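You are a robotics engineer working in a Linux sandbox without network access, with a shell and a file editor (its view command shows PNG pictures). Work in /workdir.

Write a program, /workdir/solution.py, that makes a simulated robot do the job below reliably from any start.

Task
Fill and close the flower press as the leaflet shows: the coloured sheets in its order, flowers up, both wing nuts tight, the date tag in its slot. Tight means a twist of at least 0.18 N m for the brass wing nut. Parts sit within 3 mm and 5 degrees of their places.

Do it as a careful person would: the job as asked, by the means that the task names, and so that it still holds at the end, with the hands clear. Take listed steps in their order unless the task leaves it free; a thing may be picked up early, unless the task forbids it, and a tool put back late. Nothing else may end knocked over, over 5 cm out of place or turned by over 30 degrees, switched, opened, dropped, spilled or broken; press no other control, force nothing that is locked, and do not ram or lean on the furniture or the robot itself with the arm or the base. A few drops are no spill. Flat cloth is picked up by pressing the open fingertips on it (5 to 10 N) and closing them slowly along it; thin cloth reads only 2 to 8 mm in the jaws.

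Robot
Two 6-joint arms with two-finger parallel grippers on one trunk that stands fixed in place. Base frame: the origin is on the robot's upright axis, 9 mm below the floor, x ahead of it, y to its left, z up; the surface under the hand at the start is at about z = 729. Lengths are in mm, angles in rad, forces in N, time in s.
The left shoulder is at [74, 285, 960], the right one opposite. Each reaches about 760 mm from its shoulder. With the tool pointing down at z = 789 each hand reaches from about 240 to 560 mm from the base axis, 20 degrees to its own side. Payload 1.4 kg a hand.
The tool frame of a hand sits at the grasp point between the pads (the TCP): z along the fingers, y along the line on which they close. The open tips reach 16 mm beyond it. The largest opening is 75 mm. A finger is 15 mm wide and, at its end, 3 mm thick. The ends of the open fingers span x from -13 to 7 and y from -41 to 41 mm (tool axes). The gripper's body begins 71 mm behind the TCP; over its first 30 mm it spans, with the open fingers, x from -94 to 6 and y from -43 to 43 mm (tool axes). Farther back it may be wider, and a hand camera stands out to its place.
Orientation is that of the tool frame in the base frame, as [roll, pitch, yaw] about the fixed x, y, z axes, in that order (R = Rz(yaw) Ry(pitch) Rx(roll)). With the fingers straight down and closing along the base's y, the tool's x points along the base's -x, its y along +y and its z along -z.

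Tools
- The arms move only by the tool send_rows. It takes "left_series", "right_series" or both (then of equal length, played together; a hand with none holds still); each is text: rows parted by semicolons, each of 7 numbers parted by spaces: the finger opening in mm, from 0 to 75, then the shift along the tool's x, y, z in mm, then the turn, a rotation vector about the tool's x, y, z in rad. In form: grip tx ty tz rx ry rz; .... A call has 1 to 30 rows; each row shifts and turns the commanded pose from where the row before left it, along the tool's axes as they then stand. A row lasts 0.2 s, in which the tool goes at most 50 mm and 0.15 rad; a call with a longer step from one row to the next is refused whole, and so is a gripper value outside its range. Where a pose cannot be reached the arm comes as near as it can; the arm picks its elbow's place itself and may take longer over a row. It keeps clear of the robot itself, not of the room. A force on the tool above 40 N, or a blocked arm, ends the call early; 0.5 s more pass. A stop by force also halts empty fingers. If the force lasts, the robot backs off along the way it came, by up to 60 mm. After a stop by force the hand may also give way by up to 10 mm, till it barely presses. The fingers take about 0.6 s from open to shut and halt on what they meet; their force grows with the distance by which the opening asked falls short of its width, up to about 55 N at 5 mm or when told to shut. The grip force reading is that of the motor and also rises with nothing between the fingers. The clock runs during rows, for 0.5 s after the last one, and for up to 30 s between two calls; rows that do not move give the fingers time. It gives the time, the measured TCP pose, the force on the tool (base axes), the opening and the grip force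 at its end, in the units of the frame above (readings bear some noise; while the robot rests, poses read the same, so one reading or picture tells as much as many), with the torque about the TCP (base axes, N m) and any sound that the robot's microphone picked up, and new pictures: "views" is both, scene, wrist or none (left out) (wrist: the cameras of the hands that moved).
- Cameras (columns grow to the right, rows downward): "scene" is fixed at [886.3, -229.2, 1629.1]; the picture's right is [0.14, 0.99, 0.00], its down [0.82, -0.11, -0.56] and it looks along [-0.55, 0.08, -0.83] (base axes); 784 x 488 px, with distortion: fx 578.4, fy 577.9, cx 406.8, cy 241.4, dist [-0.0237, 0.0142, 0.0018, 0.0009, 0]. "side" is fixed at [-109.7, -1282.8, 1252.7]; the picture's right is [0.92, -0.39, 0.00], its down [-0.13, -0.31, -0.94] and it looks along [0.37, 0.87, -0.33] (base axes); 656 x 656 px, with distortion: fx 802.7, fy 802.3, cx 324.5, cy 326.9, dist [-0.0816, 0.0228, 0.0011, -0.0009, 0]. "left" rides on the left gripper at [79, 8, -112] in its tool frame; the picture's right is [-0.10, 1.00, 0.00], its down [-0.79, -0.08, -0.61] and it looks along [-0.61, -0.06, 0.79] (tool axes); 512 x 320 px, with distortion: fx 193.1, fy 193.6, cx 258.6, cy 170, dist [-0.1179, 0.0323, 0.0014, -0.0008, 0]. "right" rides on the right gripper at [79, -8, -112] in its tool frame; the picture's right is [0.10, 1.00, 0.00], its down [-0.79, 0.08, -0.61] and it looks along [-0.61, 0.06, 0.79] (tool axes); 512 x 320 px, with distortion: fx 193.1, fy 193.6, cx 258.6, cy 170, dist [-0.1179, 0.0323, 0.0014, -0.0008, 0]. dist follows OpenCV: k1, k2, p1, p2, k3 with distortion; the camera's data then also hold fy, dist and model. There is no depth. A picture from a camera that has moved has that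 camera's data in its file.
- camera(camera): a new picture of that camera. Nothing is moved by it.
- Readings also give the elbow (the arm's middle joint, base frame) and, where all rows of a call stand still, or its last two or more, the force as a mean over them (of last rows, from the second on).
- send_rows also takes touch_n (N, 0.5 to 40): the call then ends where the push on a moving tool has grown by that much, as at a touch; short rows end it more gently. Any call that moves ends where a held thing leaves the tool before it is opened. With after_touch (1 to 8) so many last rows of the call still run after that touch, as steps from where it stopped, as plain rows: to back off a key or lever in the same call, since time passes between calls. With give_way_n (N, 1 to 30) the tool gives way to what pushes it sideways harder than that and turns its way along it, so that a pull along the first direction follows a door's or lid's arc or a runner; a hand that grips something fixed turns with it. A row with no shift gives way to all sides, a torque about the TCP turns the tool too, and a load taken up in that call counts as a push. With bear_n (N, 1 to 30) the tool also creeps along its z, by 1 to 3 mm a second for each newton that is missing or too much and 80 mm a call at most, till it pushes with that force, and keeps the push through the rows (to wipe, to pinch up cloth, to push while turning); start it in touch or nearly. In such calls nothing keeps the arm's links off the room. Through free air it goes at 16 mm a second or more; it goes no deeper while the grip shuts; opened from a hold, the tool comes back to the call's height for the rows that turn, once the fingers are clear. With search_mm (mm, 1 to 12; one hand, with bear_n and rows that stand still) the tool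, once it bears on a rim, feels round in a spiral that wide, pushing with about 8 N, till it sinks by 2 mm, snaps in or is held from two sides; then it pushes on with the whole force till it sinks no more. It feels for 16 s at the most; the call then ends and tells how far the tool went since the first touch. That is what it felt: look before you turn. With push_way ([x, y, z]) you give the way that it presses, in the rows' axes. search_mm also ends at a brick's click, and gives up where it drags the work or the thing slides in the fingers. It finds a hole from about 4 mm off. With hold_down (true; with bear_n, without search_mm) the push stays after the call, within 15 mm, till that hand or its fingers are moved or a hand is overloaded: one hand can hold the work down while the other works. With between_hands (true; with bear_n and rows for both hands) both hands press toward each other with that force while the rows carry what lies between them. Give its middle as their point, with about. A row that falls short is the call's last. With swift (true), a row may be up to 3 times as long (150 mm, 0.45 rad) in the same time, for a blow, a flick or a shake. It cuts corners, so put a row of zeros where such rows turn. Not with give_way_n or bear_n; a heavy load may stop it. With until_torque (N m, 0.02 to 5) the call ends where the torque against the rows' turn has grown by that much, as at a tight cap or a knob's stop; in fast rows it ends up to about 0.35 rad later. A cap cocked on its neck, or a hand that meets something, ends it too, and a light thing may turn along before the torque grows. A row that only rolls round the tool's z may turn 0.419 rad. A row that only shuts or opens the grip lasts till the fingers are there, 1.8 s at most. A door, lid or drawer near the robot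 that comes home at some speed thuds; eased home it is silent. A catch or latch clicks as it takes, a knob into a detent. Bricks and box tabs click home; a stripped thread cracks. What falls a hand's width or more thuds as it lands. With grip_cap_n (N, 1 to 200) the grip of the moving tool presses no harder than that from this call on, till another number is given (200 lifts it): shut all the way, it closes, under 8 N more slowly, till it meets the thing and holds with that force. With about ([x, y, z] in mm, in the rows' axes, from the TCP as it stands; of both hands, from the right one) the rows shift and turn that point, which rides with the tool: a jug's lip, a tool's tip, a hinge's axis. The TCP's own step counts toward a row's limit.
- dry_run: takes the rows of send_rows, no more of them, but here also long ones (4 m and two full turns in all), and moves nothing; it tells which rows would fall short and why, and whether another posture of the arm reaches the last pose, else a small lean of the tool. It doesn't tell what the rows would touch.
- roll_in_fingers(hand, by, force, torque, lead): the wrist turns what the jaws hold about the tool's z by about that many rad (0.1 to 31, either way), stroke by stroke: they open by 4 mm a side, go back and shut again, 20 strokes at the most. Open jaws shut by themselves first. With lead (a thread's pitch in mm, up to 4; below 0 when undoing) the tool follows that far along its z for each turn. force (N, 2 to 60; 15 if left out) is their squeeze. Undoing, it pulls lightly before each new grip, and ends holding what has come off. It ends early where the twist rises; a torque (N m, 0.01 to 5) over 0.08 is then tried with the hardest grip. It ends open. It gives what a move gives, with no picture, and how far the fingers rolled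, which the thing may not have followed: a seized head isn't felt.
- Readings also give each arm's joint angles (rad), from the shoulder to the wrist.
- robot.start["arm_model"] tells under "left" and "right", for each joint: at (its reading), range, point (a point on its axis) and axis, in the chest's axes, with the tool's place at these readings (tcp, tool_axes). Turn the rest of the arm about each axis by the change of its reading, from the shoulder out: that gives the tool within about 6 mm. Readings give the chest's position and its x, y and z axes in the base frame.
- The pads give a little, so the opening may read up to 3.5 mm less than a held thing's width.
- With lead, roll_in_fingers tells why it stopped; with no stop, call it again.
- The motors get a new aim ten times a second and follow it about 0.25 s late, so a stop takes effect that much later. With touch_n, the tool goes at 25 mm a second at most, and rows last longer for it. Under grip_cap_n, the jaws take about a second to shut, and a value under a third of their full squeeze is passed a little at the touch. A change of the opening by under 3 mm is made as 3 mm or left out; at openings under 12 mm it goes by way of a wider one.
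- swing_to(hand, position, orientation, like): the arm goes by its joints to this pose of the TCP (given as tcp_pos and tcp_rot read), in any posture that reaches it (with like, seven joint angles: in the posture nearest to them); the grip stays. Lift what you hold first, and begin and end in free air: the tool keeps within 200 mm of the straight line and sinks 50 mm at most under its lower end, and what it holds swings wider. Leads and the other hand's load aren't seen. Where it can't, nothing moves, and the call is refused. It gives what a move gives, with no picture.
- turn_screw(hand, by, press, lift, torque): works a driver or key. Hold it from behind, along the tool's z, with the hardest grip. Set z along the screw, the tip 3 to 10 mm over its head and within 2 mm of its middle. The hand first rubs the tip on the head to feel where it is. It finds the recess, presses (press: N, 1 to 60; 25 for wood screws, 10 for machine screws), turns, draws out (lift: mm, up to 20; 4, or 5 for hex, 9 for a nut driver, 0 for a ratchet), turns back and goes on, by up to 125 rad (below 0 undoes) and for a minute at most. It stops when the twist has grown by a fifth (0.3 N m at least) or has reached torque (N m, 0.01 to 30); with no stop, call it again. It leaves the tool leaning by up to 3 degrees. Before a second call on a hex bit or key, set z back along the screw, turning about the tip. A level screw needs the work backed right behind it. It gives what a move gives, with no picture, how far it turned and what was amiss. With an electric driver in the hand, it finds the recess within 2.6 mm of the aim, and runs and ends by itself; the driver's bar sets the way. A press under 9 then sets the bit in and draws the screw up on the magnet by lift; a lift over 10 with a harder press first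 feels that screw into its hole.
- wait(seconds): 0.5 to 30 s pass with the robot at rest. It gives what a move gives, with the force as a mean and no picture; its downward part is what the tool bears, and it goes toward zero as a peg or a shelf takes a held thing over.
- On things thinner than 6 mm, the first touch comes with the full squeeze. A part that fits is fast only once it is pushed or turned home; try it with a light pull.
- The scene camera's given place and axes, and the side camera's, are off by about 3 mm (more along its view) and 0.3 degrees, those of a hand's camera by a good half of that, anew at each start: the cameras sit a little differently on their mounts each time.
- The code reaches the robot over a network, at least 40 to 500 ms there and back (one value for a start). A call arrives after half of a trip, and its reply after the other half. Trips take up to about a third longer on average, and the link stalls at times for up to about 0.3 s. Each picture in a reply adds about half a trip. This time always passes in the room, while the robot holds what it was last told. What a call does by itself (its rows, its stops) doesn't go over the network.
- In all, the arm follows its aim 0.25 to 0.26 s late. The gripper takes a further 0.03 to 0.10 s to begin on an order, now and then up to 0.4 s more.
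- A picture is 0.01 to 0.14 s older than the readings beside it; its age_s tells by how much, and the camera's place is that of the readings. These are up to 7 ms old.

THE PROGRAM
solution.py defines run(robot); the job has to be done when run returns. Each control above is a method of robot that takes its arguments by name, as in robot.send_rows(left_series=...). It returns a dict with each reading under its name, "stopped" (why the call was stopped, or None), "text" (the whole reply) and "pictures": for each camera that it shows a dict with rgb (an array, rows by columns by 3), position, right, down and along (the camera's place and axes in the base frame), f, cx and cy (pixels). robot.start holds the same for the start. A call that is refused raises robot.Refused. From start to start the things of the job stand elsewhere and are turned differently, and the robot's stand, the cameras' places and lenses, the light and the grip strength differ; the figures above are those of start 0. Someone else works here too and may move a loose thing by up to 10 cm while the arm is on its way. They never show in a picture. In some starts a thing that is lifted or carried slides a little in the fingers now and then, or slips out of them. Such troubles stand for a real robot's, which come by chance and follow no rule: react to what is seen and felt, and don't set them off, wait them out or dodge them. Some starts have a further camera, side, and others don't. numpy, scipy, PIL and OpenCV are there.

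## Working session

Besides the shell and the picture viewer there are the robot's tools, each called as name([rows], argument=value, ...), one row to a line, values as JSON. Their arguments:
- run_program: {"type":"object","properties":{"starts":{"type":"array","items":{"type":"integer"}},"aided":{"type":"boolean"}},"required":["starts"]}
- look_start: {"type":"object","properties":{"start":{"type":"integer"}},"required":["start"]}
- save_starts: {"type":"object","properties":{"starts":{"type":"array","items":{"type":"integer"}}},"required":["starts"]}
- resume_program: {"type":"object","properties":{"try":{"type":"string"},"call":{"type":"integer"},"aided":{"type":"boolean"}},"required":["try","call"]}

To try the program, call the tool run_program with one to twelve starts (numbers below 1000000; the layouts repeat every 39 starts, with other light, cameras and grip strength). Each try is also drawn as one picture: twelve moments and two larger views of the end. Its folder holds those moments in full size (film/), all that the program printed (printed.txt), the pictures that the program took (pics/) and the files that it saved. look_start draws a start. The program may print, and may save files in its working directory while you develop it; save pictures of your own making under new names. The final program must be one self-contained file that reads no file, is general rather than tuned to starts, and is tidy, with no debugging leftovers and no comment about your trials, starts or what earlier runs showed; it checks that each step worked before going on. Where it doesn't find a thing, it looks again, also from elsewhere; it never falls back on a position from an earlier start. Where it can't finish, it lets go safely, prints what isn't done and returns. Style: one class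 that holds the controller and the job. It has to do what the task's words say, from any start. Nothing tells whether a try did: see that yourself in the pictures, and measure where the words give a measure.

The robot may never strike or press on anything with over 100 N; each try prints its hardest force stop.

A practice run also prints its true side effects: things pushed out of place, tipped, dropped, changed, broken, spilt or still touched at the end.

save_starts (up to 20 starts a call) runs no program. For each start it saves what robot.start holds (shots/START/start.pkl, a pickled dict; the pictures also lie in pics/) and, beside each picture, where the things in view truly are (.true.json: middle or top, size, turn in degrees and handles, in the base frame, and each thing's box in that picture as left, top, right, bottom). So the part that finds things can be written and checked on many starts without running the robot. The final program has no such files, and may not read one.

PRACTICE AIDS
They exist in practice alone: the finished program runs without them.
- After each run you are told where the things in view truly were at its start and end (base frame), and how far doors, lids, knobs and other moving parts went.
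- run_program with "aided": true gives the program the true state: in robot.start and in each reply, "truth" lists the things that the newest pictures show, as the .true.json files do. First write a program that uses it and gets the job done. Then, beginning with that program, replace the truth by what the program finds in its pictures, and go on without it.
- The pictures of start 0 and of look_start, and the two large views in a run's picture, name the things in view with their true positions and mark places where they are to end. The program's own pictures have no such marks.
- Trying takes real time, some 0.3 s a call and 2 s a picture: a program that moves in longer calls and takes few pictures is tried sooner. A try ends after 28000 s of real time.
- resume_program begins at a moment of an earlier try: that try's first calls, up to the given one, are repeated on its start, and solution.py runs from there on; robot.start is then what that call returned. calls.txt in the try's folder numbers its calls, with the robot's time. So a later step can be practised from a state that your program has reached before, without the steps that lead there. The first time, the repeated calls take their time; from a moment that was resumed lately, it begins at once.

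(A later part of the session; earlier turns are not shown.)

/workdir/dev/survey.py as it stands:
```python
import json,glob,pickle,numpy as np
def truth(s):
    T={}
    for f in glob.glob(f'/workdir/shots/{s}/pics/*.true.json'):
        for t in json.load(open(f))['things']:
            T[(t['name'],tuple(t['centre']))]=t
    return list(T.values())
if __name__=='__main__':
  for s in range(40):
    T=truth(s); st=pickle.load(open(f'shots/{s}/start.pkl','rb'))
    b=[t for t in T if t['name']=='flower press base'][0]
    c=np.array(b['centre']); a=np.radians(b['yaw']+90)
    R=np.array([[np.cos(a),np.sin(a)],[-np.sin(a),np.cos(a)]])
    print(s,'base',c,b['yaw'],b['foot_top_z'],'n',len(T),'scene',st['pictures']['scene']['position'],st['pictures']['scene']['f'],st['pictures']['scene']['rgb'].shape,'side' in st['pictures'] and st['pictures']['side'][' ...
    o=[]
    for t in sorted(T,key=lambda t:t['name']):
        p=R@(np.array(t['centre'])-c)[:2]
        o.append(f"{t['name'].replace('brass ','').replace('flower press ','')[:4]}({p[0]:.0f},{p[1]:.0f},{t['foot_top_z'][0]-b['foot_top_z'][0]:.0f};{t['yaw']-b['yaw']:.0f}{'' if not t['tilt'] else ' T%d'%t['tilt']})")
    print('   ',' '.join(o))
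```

View /workdir/v/m.png

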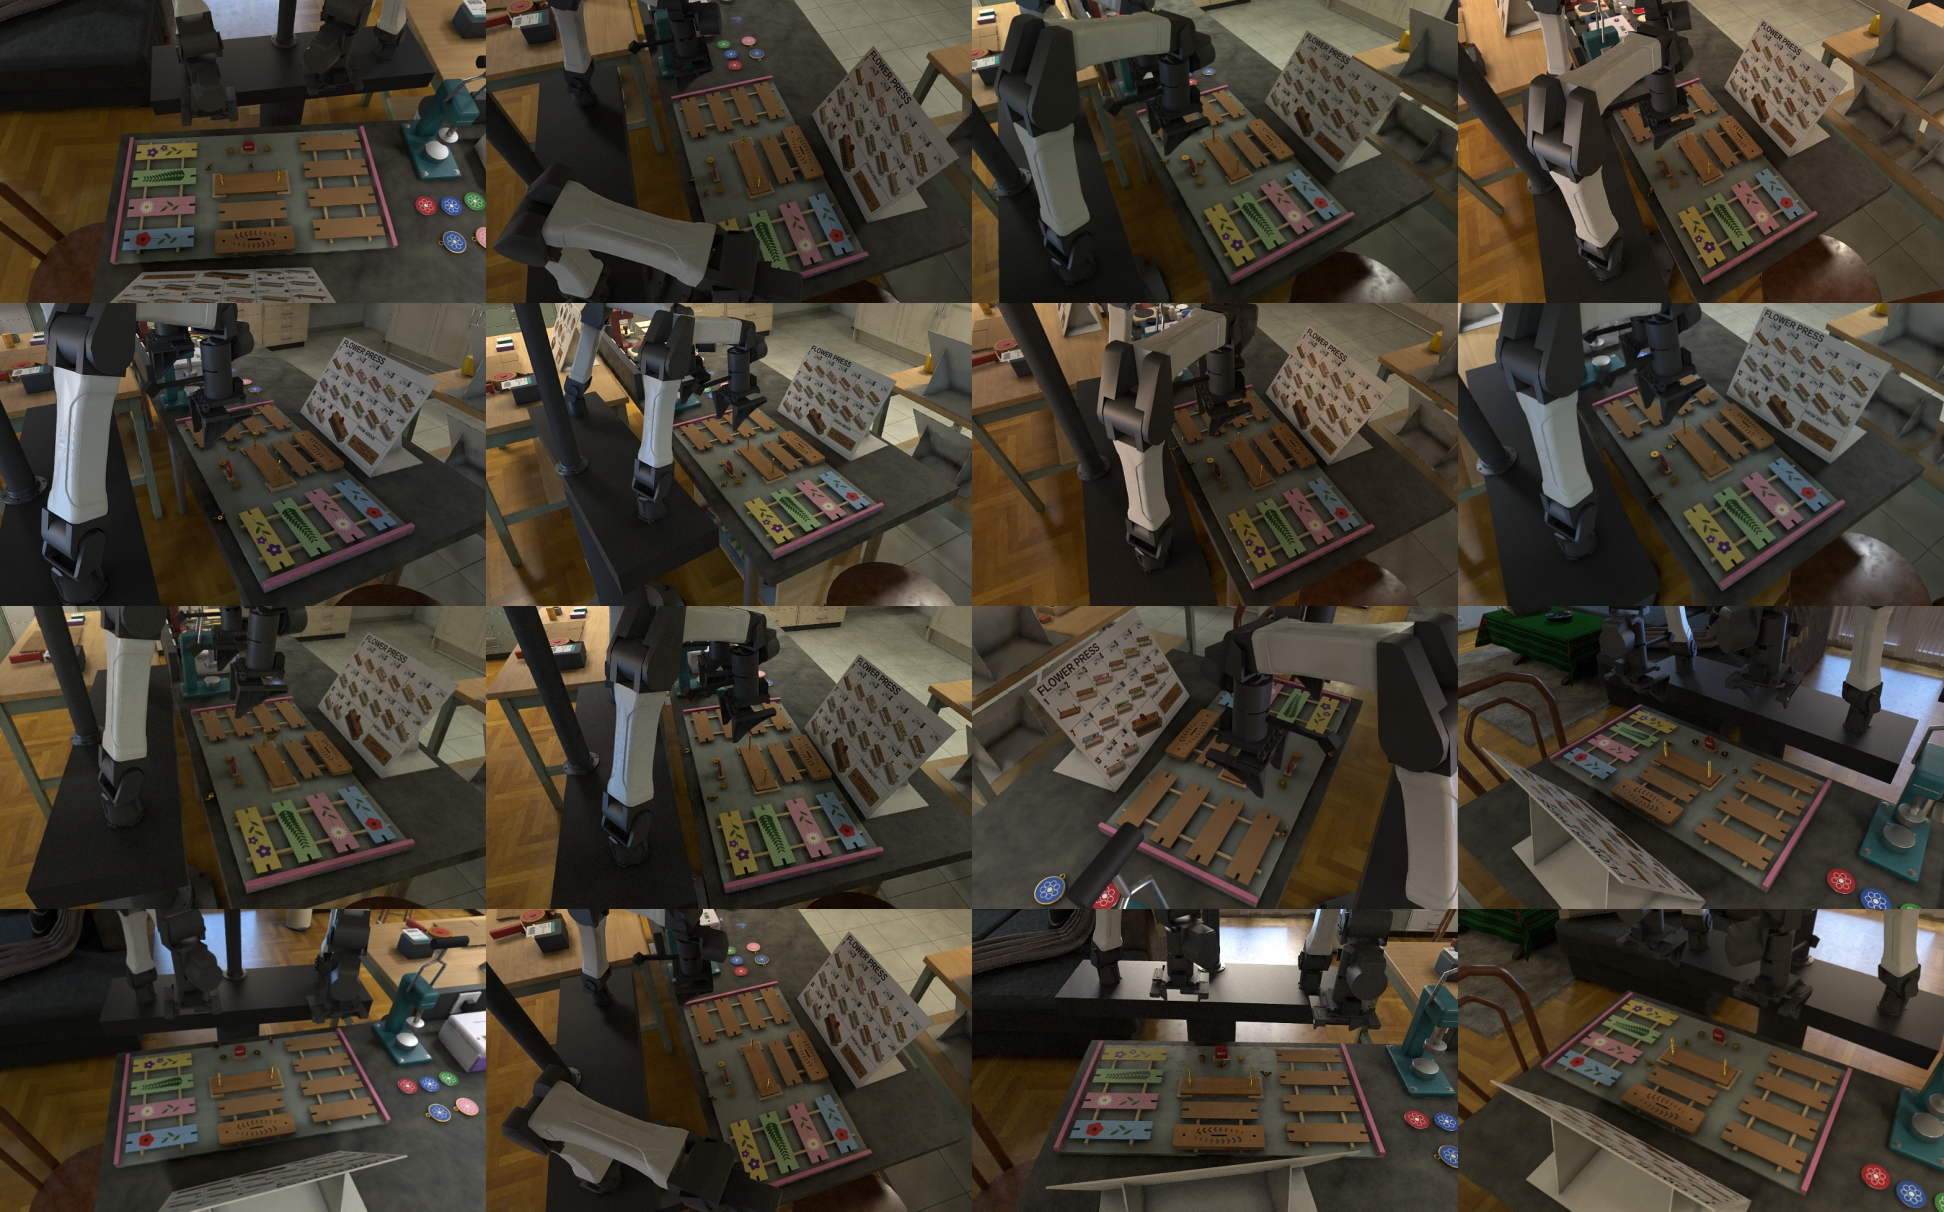

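```bash
cd /workdir; cat > dev/survey2.py <<'E'
from survey import *
for s in range(40):
    T=truth(s); st=pickle.load(open(f'shots/{s}/start.pkl','rb'))
    b=[t for t in T if t['name']=='flower press base']
    if not b:
        print(s,'nobase',[(t['name'],t['centre'],t['yaw'],t['tilt']) for t in T if 'wing' in t['name'] or 'press' in t['name']]); continue
    b=b[0]
    c=np.array(b['centre']); a=np.radians(b['yaw']+90)
    R=np.array([[np.cos(a),np.sin(a)],[-np.sin(a),np.cos(a)]])
    o=[]
    for t in sorted(T,key=lambda t:t['name']):
        if 'wing' not in t['name']: continue
        p=R@(np.array(t['centre'])-c)[:2]
        o.append(f"({p[0]:.0f},{p[1]:.0f},{t['foot_top_z'][0]-b['foot_top_z'][0]:.0f}..{t['foot_top_z'][1]-b['foot_top_z'][0]:.0f};{t['yaw']-b['yaw']:.0f}{'' if not t['tilt'] else ' T%d'%t['tilt']})")
    print(s,c,b['yaw'],len(T),' '.join(o),'side' in st['pictures'], set(t['name'] for t in T if not any(k in t['name'] for k in ['wing','press','washer','spacer','tag','sheet'])))
E
python3 dev/survey2.py; python3 -c "
import cv2,numpy as np
def crop(s,c,b,k):
    i=cv2.imread(f'shots/{s}/pics/000_{c}.png')[b[1]:b[3],b[0]:b[2]]
    return cv2.resize(i,None,fx=k,fy=k,interpolation=cv2.INTER_CUBIC)
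cv2.imwrite('v/m.png',np.hstack([crop(1,'scene',(520,60,784,360),3.5),crop(13,'scene',(520,40,784,340),3.5)]))
"
```

```text
0 [ 409. -173.  775.] -94.0 16 (-63,-119,0..15;50) (-59,4,0..15;74) True set()
1 [502.   7. 757.] -89.0 16 (-186,9,-14..20;92 T50) (-157,-52,0..15;-34) True set()
2 [513. -53. 761.] -89.0 16 (-76,15,0..15;94) (-174,75,0..15;78) True set()
3 [398. -24. 776.] -85.0 16 (-188,-41,-11..10;134 T12) (-67,-31,0..15;203) True set()
4 [529.  16. 771.] -90.0 16 (-59,121,0..15;235) (-190,-139,-13..13;90 T21) True set()
5 [ 501. -149.  763.] -96.0 16 (-76,-26,0..15;183) (-156,-45,0..15;-71) True set()
6 [407. -22. 762.] -84.0 16 (-202,167,-9..6;-94) (-175,80,0..15;42) True set()
7 [430. -94. 756.] -85.0 16 (-176,-72,0..15;-90) (-61,60,0..15;78) True set()
8 [421. -51. 761.] -86.0 16 (43,132,0..15;88) (-193,-71,-13..5;138 T119) True set()
9 [421. -15. 770.] -93.0 16 (-193,140,-14..7;176 T96) (-153,-94,0..15;262) True set()
10 [500. -67. 757.] -90.0 16 (-171,181,0..15;177) (-187,-114,-9..6;-4) True set()
11 [355. -55. 763.] -89.0 16 (-61,-119,0..15;-1) (-71,118,0..15;109) True set()
12 [359.  -8. 770.] -87.0 16 (-170,-70,0..15;5) (-162,114,0..15;94) True set()
13 [515. -21. 766.] -86.0 16 (-173,-52,0..15;244) (-176,45,0..15;240) True set()
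14 [371.  53. 762.] -88.0 16 (-56,121,0..15;-10) (-87,1,0..15;202) True set()
15 [403. -69. 764.] -86.0 16 (-67,-76,0..15;-44) (54,-119,0..15;-4) True set()
16 [479.  59. 763.] -83.0 16 (-52,-55,0..15;-7) (-161,109,0..15;83) True set()
17 [374.  33. 759.] -85.0 16 (-171,56,0..15;131) (-134,101,0..15;192) True set()
18 [462. -41. 758.] -83.0 16 (-72,60,0..15;128) (-170,48,0..15;-87) True set()
19 [ 474. -128.  760.] -89.0 16 (-71,-24,0..15;-13) (-196,-135,-9..6;229) True set()
20 [451. -74. 766.] -91.0 16 (-171,38,0..15;17) (-52,122,0..15;17) True set()Traceback (most recent call last):
  File "/workdir/dev/survey2.py", line 6, in <module>
    print(s,'nobase',[(t['name'],t['centre'],t['yaw'],t['tilt']) for t in T if 'wing' in t['name'] or 'press' in t['name']]); continue
                                             ~^^^^^^^
KeyError: 'yaw'
```

View /workdir/v/m.png

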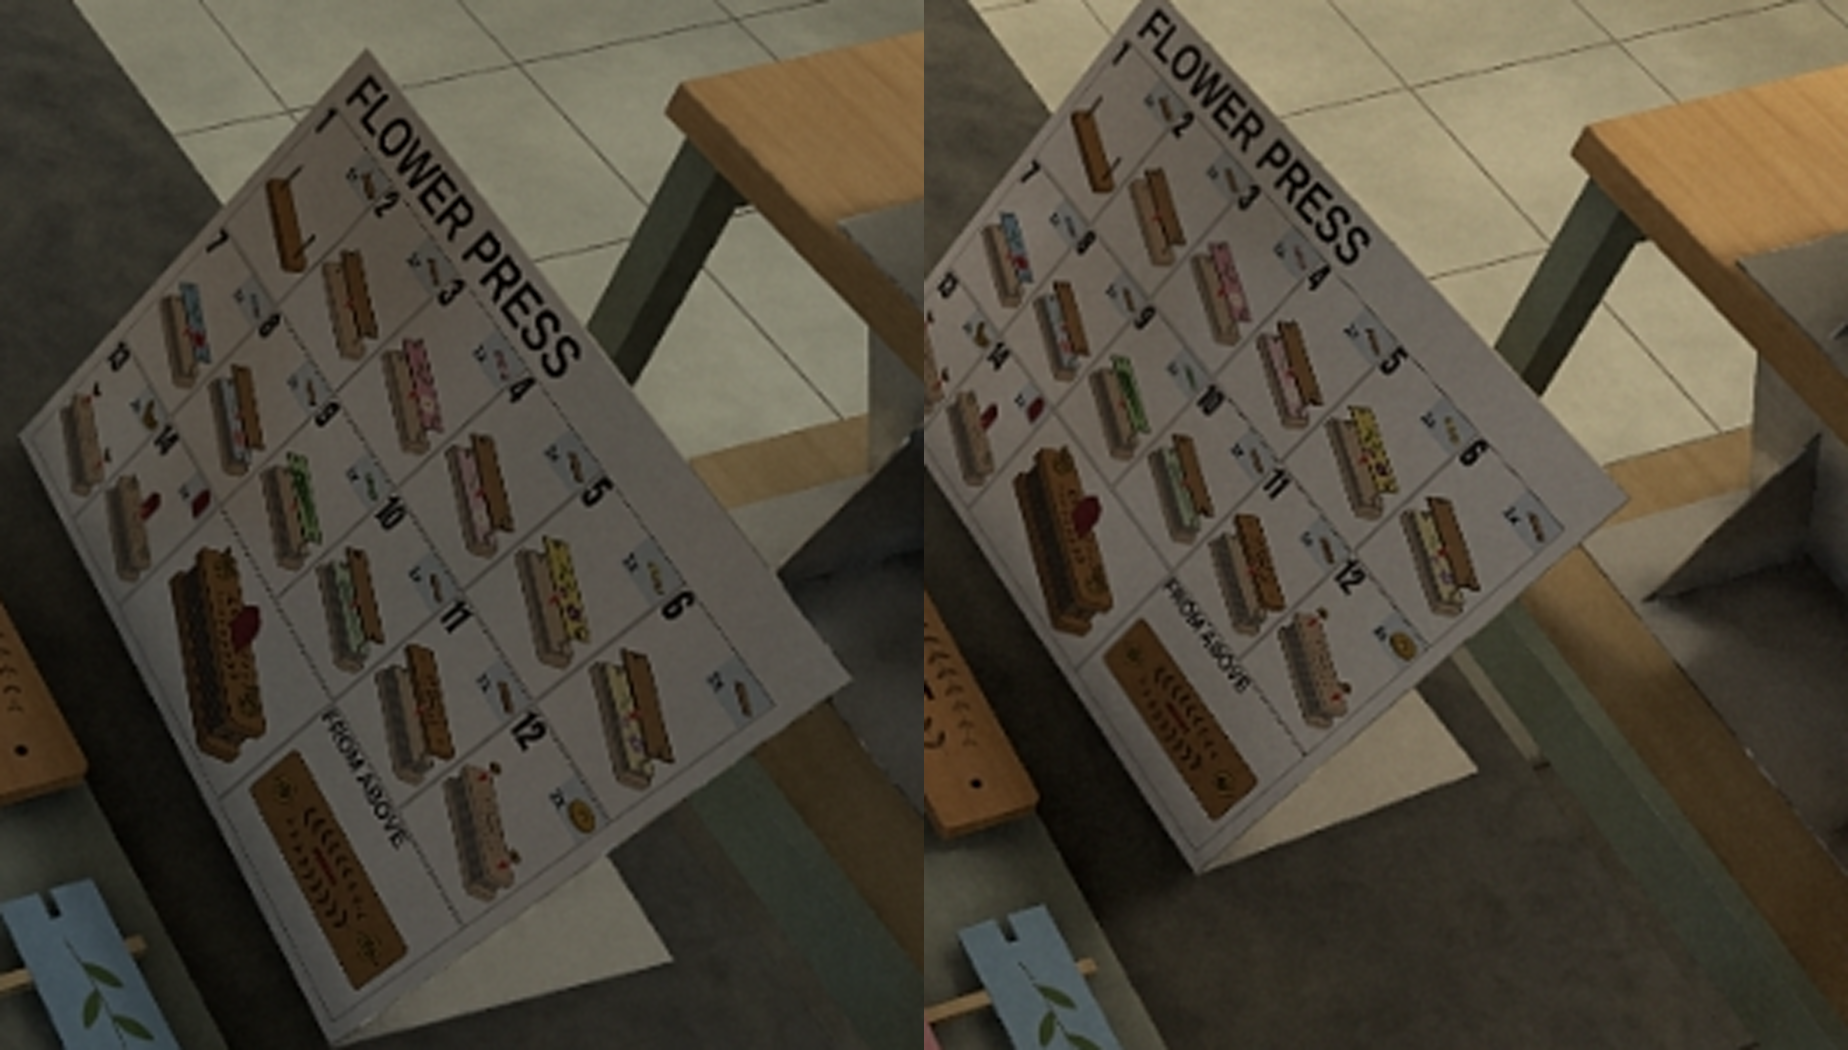

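```bash
cd /workdir; cat shots/21/pics/000_scene.true.json; echo; cat > dev/survey2.py <<'E'
from survey import *
for s in range(21,40):
    T=truth(s); st=pickle.load(open(f'shots/{s}/start.pkl','rb'))
    b=[t for t in T if t['name']=='flower press base']
    if not b:
        print(s,'nobase',[(t['name'],t['centre'],t.get('yaw'),t.get('tilt')) for t in T if 'wing' in t['name'] or 'press' in t['name']]); continue
    b=b[0]
    c=np.array(b['centre']); a=np.radians(b['yaw']+90)
    R=np.array([[np.cos(a),np.sin(a)],[-np.sin(a),np.cos(a)]])
    o=[]
    for t in sorted(T,key=lambda t:t['name']):
        if 'wing' not in t['name']: continue
        p=R@(np.array(t['centre'])-c)[:2]
        if 'yaw' not in t: o.append(str(t)); continue
        o.append(f"({p[0]:.0f},{p[1]:.0f},{t['foot_top_z'][0]-b['foot_top_z'][0]:.0f}..{t['foot_top_z'][1]-b['foot_top_z'][0]:.0f};{t['yaw']-b['yaw']:.0f}{'' if not t['tilt'] else ' T%d'%t['tilt']})")
    print(s,c,b['yaw'],len(T),' '.join(o),'side' in st['pictures'], set(t['name'] for t in T if not any(k in t['name'] for k in ['wing','press','washer','spacer','tag','sheet'])))
E
python3 dev/survey2.py;  python3 -c "
import cv2,numpy as np
ims=[cv2.resize(cv2.imread(f'shots/{s}/pics/000_scene.png'),None,fx=.62,fy=.62,interpolation=cv2.INTER_AREA) for s in range(16,40)]
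cv2.imwrite('v/m.png',np.vstack([np.hstack(ims[i*4:i*4+4]) for i in range(6)]))
"
```

```text
{"time_s": 0.0, "things": [{"name": "corrugated spacer", "centre": [386.0, 119.0, 738.0], "size": [180.0, 52.0, 4.0], "yaw": -97.0, "tilt": 0, "foot_top_z": [736.0, 740.0]}, {"name": "daisy blotter sheet", "centre": [506.0, -390.0, 737.0], "size": [180.0, 52.0, 2.0], "yaw": -97.0, "tilt": 0, "foot_top_z": [736.0, 738.0], "box": [409, 110, 457, 155]}, {"name": "corrugated spacer", "centre": [476.0, 108.0, 738.0], "size": [180.0, 52.0, 4.0], "yaw": -97.0, "tilt": 0, "foot_top_z": [736.0, 740.0], "box": [362, 248, 398, 268]}, {"name": "violet blotter sheet", "centre": [328.0, -368.0, 737.0], "size": [180.0, 52.0, 2.0], "yaw": -97.0, "tilt": 0, "foot_top_z": [736.0, 738.0], "box": [475, 130, 522, 180]}, {"name": "corrugated spacer", "centre": [565.0, 97.0, 738.0], "size": [180.0, 52.0, 4.0], "yaw": -97.0, "tilt": 0, "foot_top_z": [736.0, 740.0], "box": [289, 232, 361, 301]}, {"name": "poppy blotter sheet", "centre": [596.0, -400.0, 737.0], "size": [180.0, 52.0, 2.0], "yaw": -97.0, "tilt": 0, "foot_top_z": [736.0, 738.0], "box": [377, 100, 427, 144]}, {"name": "corrugated spacer", "centre": [654.0, 86.0, 738.0], "size": [180.0, 52.0, 4.0], "yaw": -97.0, "tilt": 0, "foot_top_z": [736.0, 740.0], "box": [252, 217, 326, 288]}, {"name": "fern blotter sheet", "centre": [417.0, -379.0, 737.0], "size": [180.0, 52.0, 2.0], "yaw": -97.0, "tilt": 0, "foot_top_z": [736.0, 738.0], "box": [441, 120, 490, 167]}, {"name": "corrugated spacer", "centre": [563.0, -150.0, 738.0], "size": [180.0, 52.0, 4.0], "yaw": -97.0, "tilt": 0, "foot_top_z": [736.0, 740.0], "box": [345, 160, 404, 217]}, {"name": "flower press top", "centre": [645.0, -160.0, 742.0], "size": [200.0, 60.0, 12.0], "yaw": -97.0, "tilt":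 0, "foot_top_z": [736.0, 748.0], "box": [311, 144, 377, 207]}, {"name": "brass washer", "centre": [373.0, -71.0, 737.0], "size": [22.0, 22.0, 3.0], "yaw": -97.0, "tilt": 0, "foot_top_z": [735.0, 738.0], "box": [438, 230, 449, 240]}, {"name": "brass washer", "centre": [360.0, -181.0, 737.0], "size": [22.0, 22.0, 3.0], "yaw": -97.0, "tilt": 0, "foot_top_z": [735.0, 738.0], "box": [460, 198, 469, 206]}, {"name": "date tag", "centre": [367.0, -126.0, 751.0], "size": [34.0, 4.0, 50.0], "yaw": -97.0, "tilt": 0, "foot_top_z": [726.0, 776.0], "box": [450, 203, 459, 224]}, {"name": "brass wing nut", "centre": [426.0, -55.0, 734.0], "size": [31.0, 13.0, 15.0], "yaw": -117.0, "tilt": 0, "foot_top_z": [726.0, 741.0], "box": [412, 229, 424, 239]}, {"name": "brass wing nut", "centre": [311.0, -160.0, 734.0], "size": [31.0, 13.0, 15.0], "yaw": 94.0, "tilt": 0, "foot_top_z": [726.0, 741.0], "box": [479, 208, 485, 220]}, {"name": "badge press ram", "centre": [482.0, 409.0, 850.0], "moves": "slides", "axis": [0.0, 0.0, -1.0], "now": -0.0, "shut_open": [0.0, 52.0], "box": [255, 407, 282, 427]}]}
21 nobase [('flower press top', [645.0, -160.0, 742.0], -97.0, 0), ('brass wing nut', [426.0, -55.0, 734.0], -117.0, 0), ('brass wing nut', [311.0, -160.0, 734.0], 94.0, 0), ('badge press ram', [482.0, 409.0, 850.0], None, None)]
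22 [492. -69. 772.] -91.0 16 (-190,155,-14..14;-78 T27) (-168,27,0..15;148) True set()
23 nobase [('flower press top', [584.0, -175.0, 739.0], -96.0, 0), ('brass wing nut', [311.0, -243.0, 731.0], -133.0, 0), ('brass wing nut', [276.0, -91.0, 731.0], -91.0, 0), ('badge press ram', [415.0, 392.0, 847.0], None, None)]
24 [394.  57. 764.] -85.0 16 (-173,-68,0..15;105) (-89,116,0..15;-49) True set()
25 nobase [('flower press top', [669.0, -193.0, 747.0], -95.0, 0), ('brass wing nut', [328.0, 54.0, 727.0], 69.0, 119), ('brass wing nut', [333.0, -150.0, 739.0], 127.0, 0), ('badge press ram', [491.0, 371.0, 855.0], None, None)]
26 [521.  23. 763.] -85.0 16 (-59,55,0..15;-32) (-154,-91,0..15;-65) True set()
27 [440.  17. 769.] -91.0 16 (-193,205,-14..7;165 T96) (-80,-24,0..15;-5) True set()
28 nobase [('flower press top', [592.0, -201.0, 745.0], -97.0, 0), ('brass wing nut', [247.0, -187.0, 736.0], -37.0, 0), ('brass wing nut', [245.0, -220.0, 736.0], 0.0, 0), ('badge press lever', [414.0, 369.0, 1067.0], None, None)]
29 [464. -27. 767.] -84.0 16 (76,-114,0..15;104) (-195,-150,-14..6;200 T96) True set()
30 [348. -94. 776.] -94.0 16 (-159,-127,0..15;61) (-82,-4,0..15;265) True set()
31 [478.  21. 767.] -92.0 16 (126,-128,0..15;95) (-84,109,0..15;41) True set()
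32 [453.   1. 774.] -96.0 16 (-159,99,0..15;37) (-187,155,-9..6;-3) True set()
33 [429. -31. 763.] -88.0 16 (223,206,-13..5;185 T119) (-190,-262,-9..6;175) True set()
34 [428.  -6. 767.] -85.0 16 (-198,74,-13..5;142 T119) (-192,-108,-9..6;136) True set()
35 [ 440. -138.  759.] -97.0 16 (-62,-44,0..15;-63) (-72,-122,0..15;4) True set()
36 nobase [('flower press top', [645.0, -176.0, 752.0], -97.0, 0), ('brass wing nut', [605.0, -47.0, 744.0], -32.0, 0), ('brass wing nut', [332.0, -95.0, 744.0], -79.0, 0), ('badge press ram', [480.0, 392.0, 860.0], None, None)]
37 [439. -21. 769.] -94.0 16 (-174,-53,0..15;179) (4,-126,0..15;255) True set()
38 [444.   0. 767.] -90.0 16 (-197,207,-13..5;3 T119) (80,116,0..15;107) True set()
39 nobase [('flower press top', [575.0, -186.0, 742.0], -94.0, 0), ('brass wing nut', [338.0, -287.0, 733.0], -44.0, 0), ('brass wing nut', [350.0, -165.0, 733.0], -20.0, 0), ('badge press ram', [388.0, 375.0, 850.0], None, None)]
```

View /workdir/v/m.png

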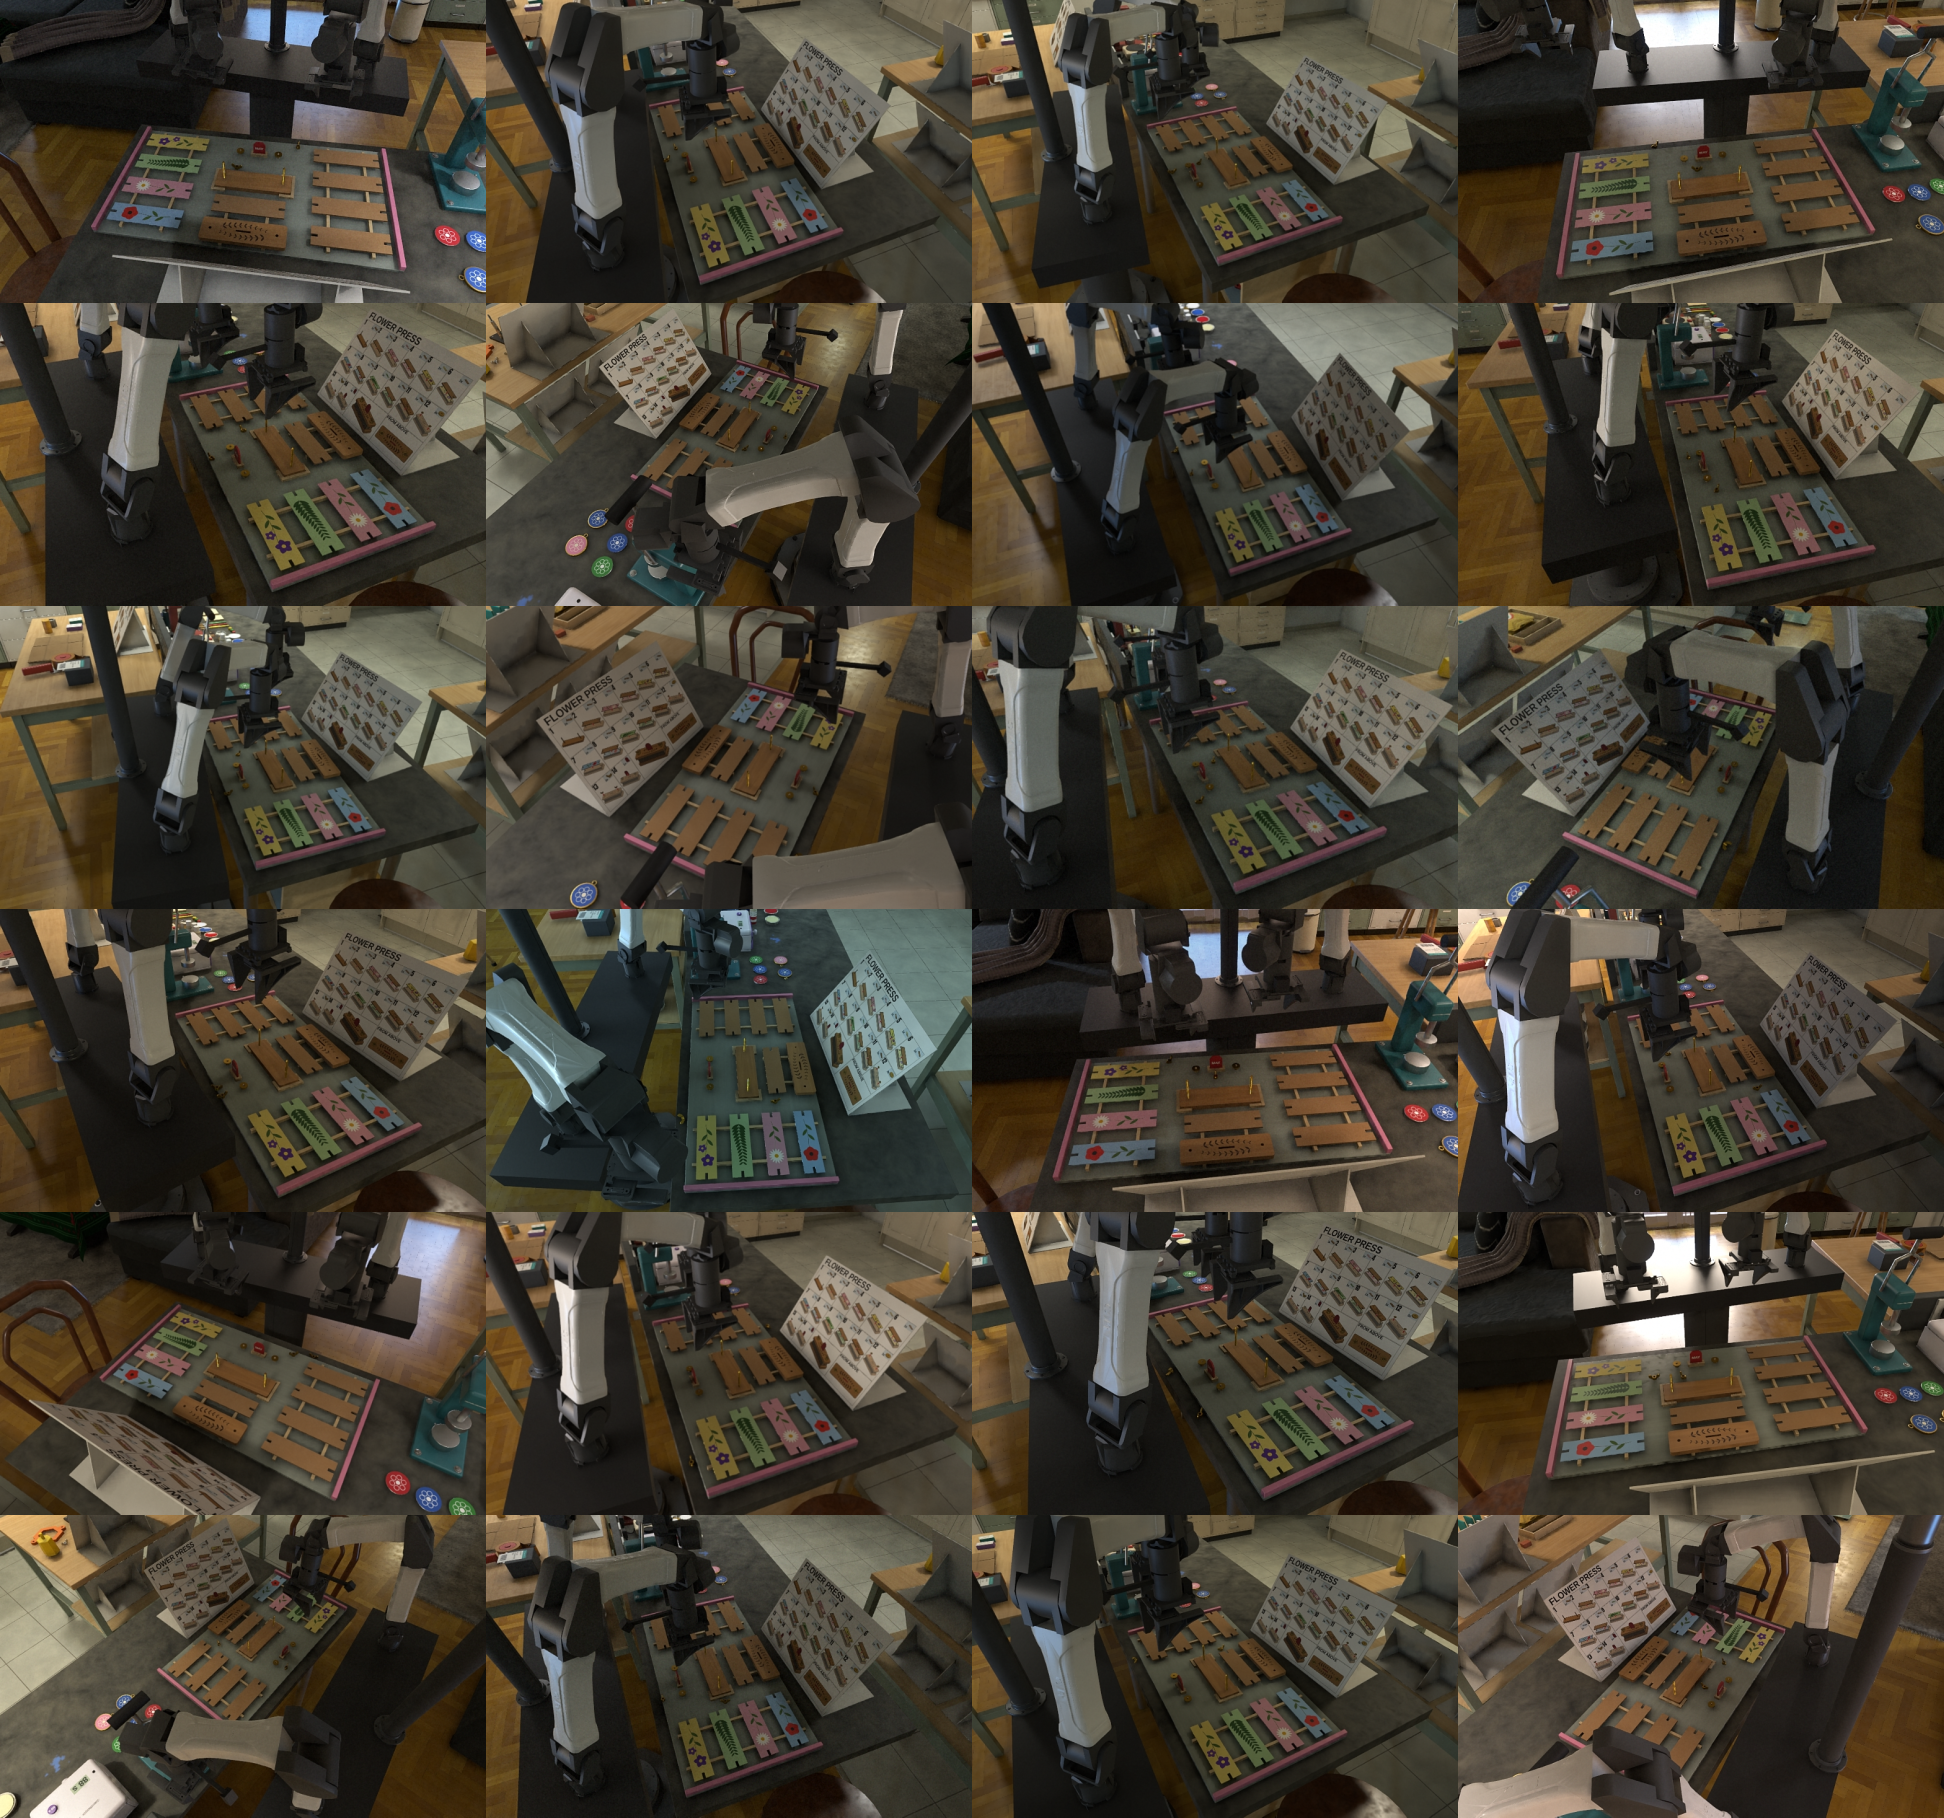

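```bash
cd /workdir; cat > solution.py <<'E'
import numpy as np, pickle, time, os
from scipy.spatial.transform import Rotation as Rot
LOG=[]
class C:
    def __init__(s,robot):
        s.r=robot; s.last=robot.start; LOG.append(('start',robot.start))
    def pose(s,h):
        return np.array(s.last[h+'_tcp_pos'],float),Rot.from_euler('xyz',s.last[h+'_tcp_rot']).as_matrix()
    def move(s,h,p,R,grip=75,v=30,w=.12,tag='',**kw):
        p0,R0=s.pose(h); p=np.array(p,float)
        rv=Rot.from_matrix(R0.T@R).as_rotvec()
        n=int(max(1,np.ceil(np.linalg.norm(p-p0)/v),np.ceil(np.linalg.norm(rv)/w)))
        rows=[];Rc=R0
        for i in range(n):
            d=Rc.T@(p-p0)/n
            rows.append(' '.join('%.5f'%x for x in [grip,*d,*(rv/n)]))
            Rc=Rc@Rot.from_rotvec(rv/n).as_matrix()
        t=time.time()
        s.last=s.r.send_rows(**{h+'_series':';'.join(rows)},**kw)
        p1,R1=s.pose(h)
        print(tag,h,'t',s.last['t'],'err',(p1-p).round(1),np.degrees(Rot.from_matrix(R1@R.T).as_rotvec()).round(2),'F',s.last[h+'_contact_force'],'q',s.last[h+'_joint angles'],s.last['stopped'],'%.1fs'%(time.time()-t))
        LOG.append((tag,s.last))
def ori(yaw,tilt=0):
    return Rot.from_euler('z',yaw,degrees=True).as_matrix()@np.diag([-1.,1,-1])@Rot.from_euler('y',tilt,degrees=True).as_matrix()
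def run(robot):
    c=C(robot)
    T=robot.start['truth']
    if isinstance(T,dict): T=T['things']
    b=[t for t in T if t['name']=='flower press base'][0]
    a=b['yaw']+90; o=np.array([*b['centre'][:2],b['foot_top_z'][0]])
    Rb=Rot.from_euler('z',a,degrees=True).as_matrix()
    W=lambda *p:o+Rb@np.array(p,float)
    c.move('left',[300,200,960],ori(0))
    for p,y,t in [((0,0,180),0,0),((0,0,100),0,0),((-100,0,70),0,0),((80,0,90),0,0),((0,0,130),-90,0),((0,0,130),-90,0),((0,0,90),-90,0),((0,0,50),-90,0),((0,0,90),-90,0),((85,0,90),-90,0),((85,0,45),-90,0),((160,0,70),-90,15),((0,-245,150),-90,0),((57,-245,50),-90,0),((-33,-245,50),-90,0),((-63,-119,60),-90,0),((-63,-119,35),-45,0),((-113,-55,40),0,0),((-113,-55,40),-70,0)]:
        c.move('right',W(*p),ori(a+y,t),tag=str((p,y,t)),views='wrist')
    print(c.last['text'])
    print(c.last['truth'])
    c.move('right',W(-50,-100,130),ori(a-90))
    p,R=c.pose('right')
    for d in [(0,0,0)]*2+[(1,0,0)]*6+[(-1,0,0)]*6+[(0,1,0)]*6+[(0,-1,0)]*6+[(0,0,1)]*6+[(0,0,-1)]*6:
        t=time.time()
        c.last=robot.send_rows(right_series='75 %g %g %g 0 0 0'%d)
        p1,R1=c.pose('right')
        print(d,c.last['t'],(R.T@(p1-p)).round(1),np.degrees(Rot.from_matrix(R.T@R1).as_rotvec()).round(2),c.last['right_contact_force'],c.last['right_joint angles'],'%.1f'%(time.time()-t))
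    pickle.dump(LOG,open('log.pkl','wb'))
E
```

```text
(no output)
```

run_program(starts=[0], aided=true)

```text
start 0: the program ran to its end; ended at 67 s after 59 calls; force stops 0; side effects: none; picture: runs/004_start0/film.png
truly, at the start (base frame, mm): corrugated spacer middle [305.0, 81.0, 750.0], turned -94.0 degrees; daisy blotter sheet middle [447.0, -422.0, 749.0], turned -94.0 degrees; corrugated spacer middle [395.0, 74.0, 750.0], turned -94.0 degrees; violet blotter sheet middle [268.0, -408.0, 749.0], turned -94.0 degrees; corrugated spacer middle [485.0, 67.0, 750.0], turned -94.0 degrees; poppy blotter sheet middle [537.0, -428.0, 749.0], turned -94.0 degrees; corrugated spacer middle [574.0, 60.0, 750.0], turned -94.0 degrees; fern blotter sheet middle [357.0, -415.0, 749.0], turned -94.0 degrees; corrugated spacer middle [494.0, -179.0, 750.0], turned -94.0 degrees; flower press top middle [575.0, -186.0, 754.0], turned -94.0 degrees; brass washer middle [300.0, -109.0, 748.0], turned -94.0 degrees; brass washer middle [292.0, -219.0, 748.0], turned -94.0 degrees; date tag middle [296.0, -164.0, 763.0], turned -94.0 degrees; brass wing nut middle [338.0, -287.0, 745.0], turned -44.0 degrees; brass wing nut middle [350.0, -165.0, 745.0], turned -20.0 degrees; flower press base middle [409.0, -173.0, 775.0], turned -94.0 degrees
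truly, at the end (base frame, mm): corrugated spacer middle [305.0, 81.0, 750.0], turned -94.0 degrees; daisy blotter sheet middle [447.0, -422.0, 749.0], turned -94.0 degrees; corrugated spacer middle [395.0, 74.0, 750.0], turned -94.0 degrees; violet blotter sheet middle [268.0, -408.0, 749.0], turned -94.0 degrees; corrugated spacer middle [485.0, 67.0, 750.0], turned -94.0 degrees; poppy blotter sheet middle [537.0, -428.0, 749.0], turned -94.0 degrees; corrugated spacer middle [574.0, 60.0, 750.0], turned -94.0 degrees; fern blotter sheet middle [357.0, -415.0, 749.0], turned -94.0 degrees; corrugated spacer middle [494.0, -179.0, 750.0], turned -94.0 degrees; flower press top middle [575.0, -186.0, 754.0], turned -94.0 degrees; brass washer middle [300.0, -109.0, 748.0], turned -94.0 degrees; brass washer middle [292.0, -219.0, 748.0], turned -94.0 degrees; date tag middle [293.0, -164.0, 763.0], turned -94.0 degrees; brass wing nut middle [338.0, -287.0, 745.0], turned -44.0 degrees; brass wing nut middle [350.0, -165.0, 745.0], turned -20.0 degrees; flower press base middle [409.0, -173.0, 775.0], turned -94.0 degrees
truly, parts that move: badge press ram slides from 0 (shut) to 52 (open) mm: -0 at the start, -0 to -0 on the way, -0 at the end
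1.   0.4 -1.3] [1.09 0.08 1.43] [-2.3, -0.3, -0.9] [-0.051, 0.166, 0.0, 2.105, 0.859, 1.571, 1.623] 0.4
(0, 1, 0) 51.8 [-1.2  1.2 -1. ] [1.09 0.08 1.49] [-3.1, 0.7, -0.4] [-0.052, 0.169, 0.0, 2.101, 0.859, 1.571, 1.623] 0.4
(0, 1, 0) 52.6 [-1.5  3.  -0.9] [1.09 0.08 1.49] [-3.2, 0.9, -0.3] [-0.054, 0.175, 0.0, 2.094, 0.859, 1.571, 1.623] 0.4
(0, -1, 0) 53.4 [-0.8  2.6 -0.7] [1.09 0.08 1.43] [0.5, 0.3, 0.0] [-0.052, 0.175, 0.0, 2.096, 0.859, 1.571, 1.623] 0.4
(0, -1, 0) 54.2 [-1.3  0.8  0.2] [1.43 0.08 1.43] [2.7, -0.3, 0.1] [-0.052, 0.173, 0.0, 2.101, 0.859, 1.571, 1.623] 0.6
(0, -1, 0) 55.0 [-1.2 -0.   0.2] [1.43 0.08 1.43] [3.6, 0.4, -0.8] [-0.052, 0.171, 0.0, 2.105, 0.857, 1.571, 1.623] 0.4
(0, -1, 0) 55.9 [-1.1 -0.4 -0.6] [1.32 0.08 1.43] [3.6, 0.3, -0.4] [-0.052, 0.166, 0.0, 2.107, 0.859, 1.571, 1.623] 0.4
(0, -1, 0) 56.7 [-1.5 -1.5 -0.3] [1.32 0.08 1.43] [3.6, 0.7, -0.2] [-0.052, 0.164, 0.0, 2.11, 0.857, 1.571, 1.623] 0.4
(0, -1, 0) 57.5 [-1.2 -2.5 -0.7] [1.32 0.08 1.43] [4.2, -0.3, 0.3] [-0.052, 0.161, 0.0, 2.114, 0.857, 1.571, 1.623] 0.4
(0, 0, 1) 58.3 [-1.4 -4.1  0.4] [1.61 0.09 1.49] [3.5, 0.1, -0.4] [-0.052, 0.159, 0.0, 2.119, 0.857, 1.571, 1.623] 0.4
(0, 0, 1) 59.2 [-1.  -4.3  0.6] [1.61 0.09 1.38] [2.8, -0.2, 0.3] [-0.052, 0.161, 0.0, 2.119, 0.857, 1.571, 1.623] 0.4
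(0, 0, 1) 60.0 [-1.  -5.3  1.6] [1.72 0.09 1.38] [1.8, -0.7, 1.0] [-0.052, 0.161, 0.0, 2.124, 0.853, 1.571, 1.623] 0.6
(0, 0, 1) 60.8 [-0.9 -4.7  2.1] [1.61 0.09 1.38] [0.3, -0.3, 1.3] [-0.051, 0.161, 0.0, 2.126, 0.85, 1.571, 1.623] 0.4
(0, 0, 1) 61.6 [-1.5 -4.3  2.6] [1.61 0.09 1.49] [-2.1, -0.2, 0.7] [-0.052, 0.162, 0.0, 2.126, 0.848, 1.571, 1.623] 0.4
(0, 0, 1) 62.5 [-0.9 -4.8  3.6] [1.55 0.09 1.38] [0.1, -0.1, 1.7] [-0.051, 0.162, 0.0, 2.131, 0.841, 1.571, 1.623] 0.4
(0, 0, -1) 63.3 [-1.3 -4.3  3.8] [1.55 0.08 1.49] [-3.3, 0.5, -0.6] [-0.052, 0.164, 0.0, 2.129, 0.841, 1.571, 1.623] 0.4
(0, 0, -1) 64.1 [-0.9 -4.5  3.6] [1.55 0.09 1.38] [-1.4, 0.4, -0.9] [-0.051, 0.162, 0.0, 2.129, 0.841, 1.571, 1.623] 0.4
(0, 0, -1) 64.9 [-1.4 -4.1  3.2] [1.43 0.08 1.49] [-0.5, -0.3, -1.5] [-0.052, 0.162, 0.0, 2.129, 0.841, 1.571, 1.623] 0.4
(0, 0, -1) 65.8 [-1.1 -3.   2.4] [1.32 0.08 1.49] [-0.7, 0.3, -1.4] [-0.052, 0.162, 0.0, 2.126, 0.843, 1.571, 1.623] 0.6
(0, 0, -1) 66.6 [-0.8 -2.2  1.1] [1.32 0.08 1.38] [1.4, 0.0, -1.9] [-0.051, 0.162, 0.0, 2.119, 0.85, 1.571, 1.623] 0.4
(0, 0, -1) 67.4 [-1.2 -2.6  0.7] [1.32 0.08 1.49] [1.9, 1.0, -2.3] [-0.052, 0.161, 0.0, 2.119, 0.852, 1.571, 1.623] 0.4
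```

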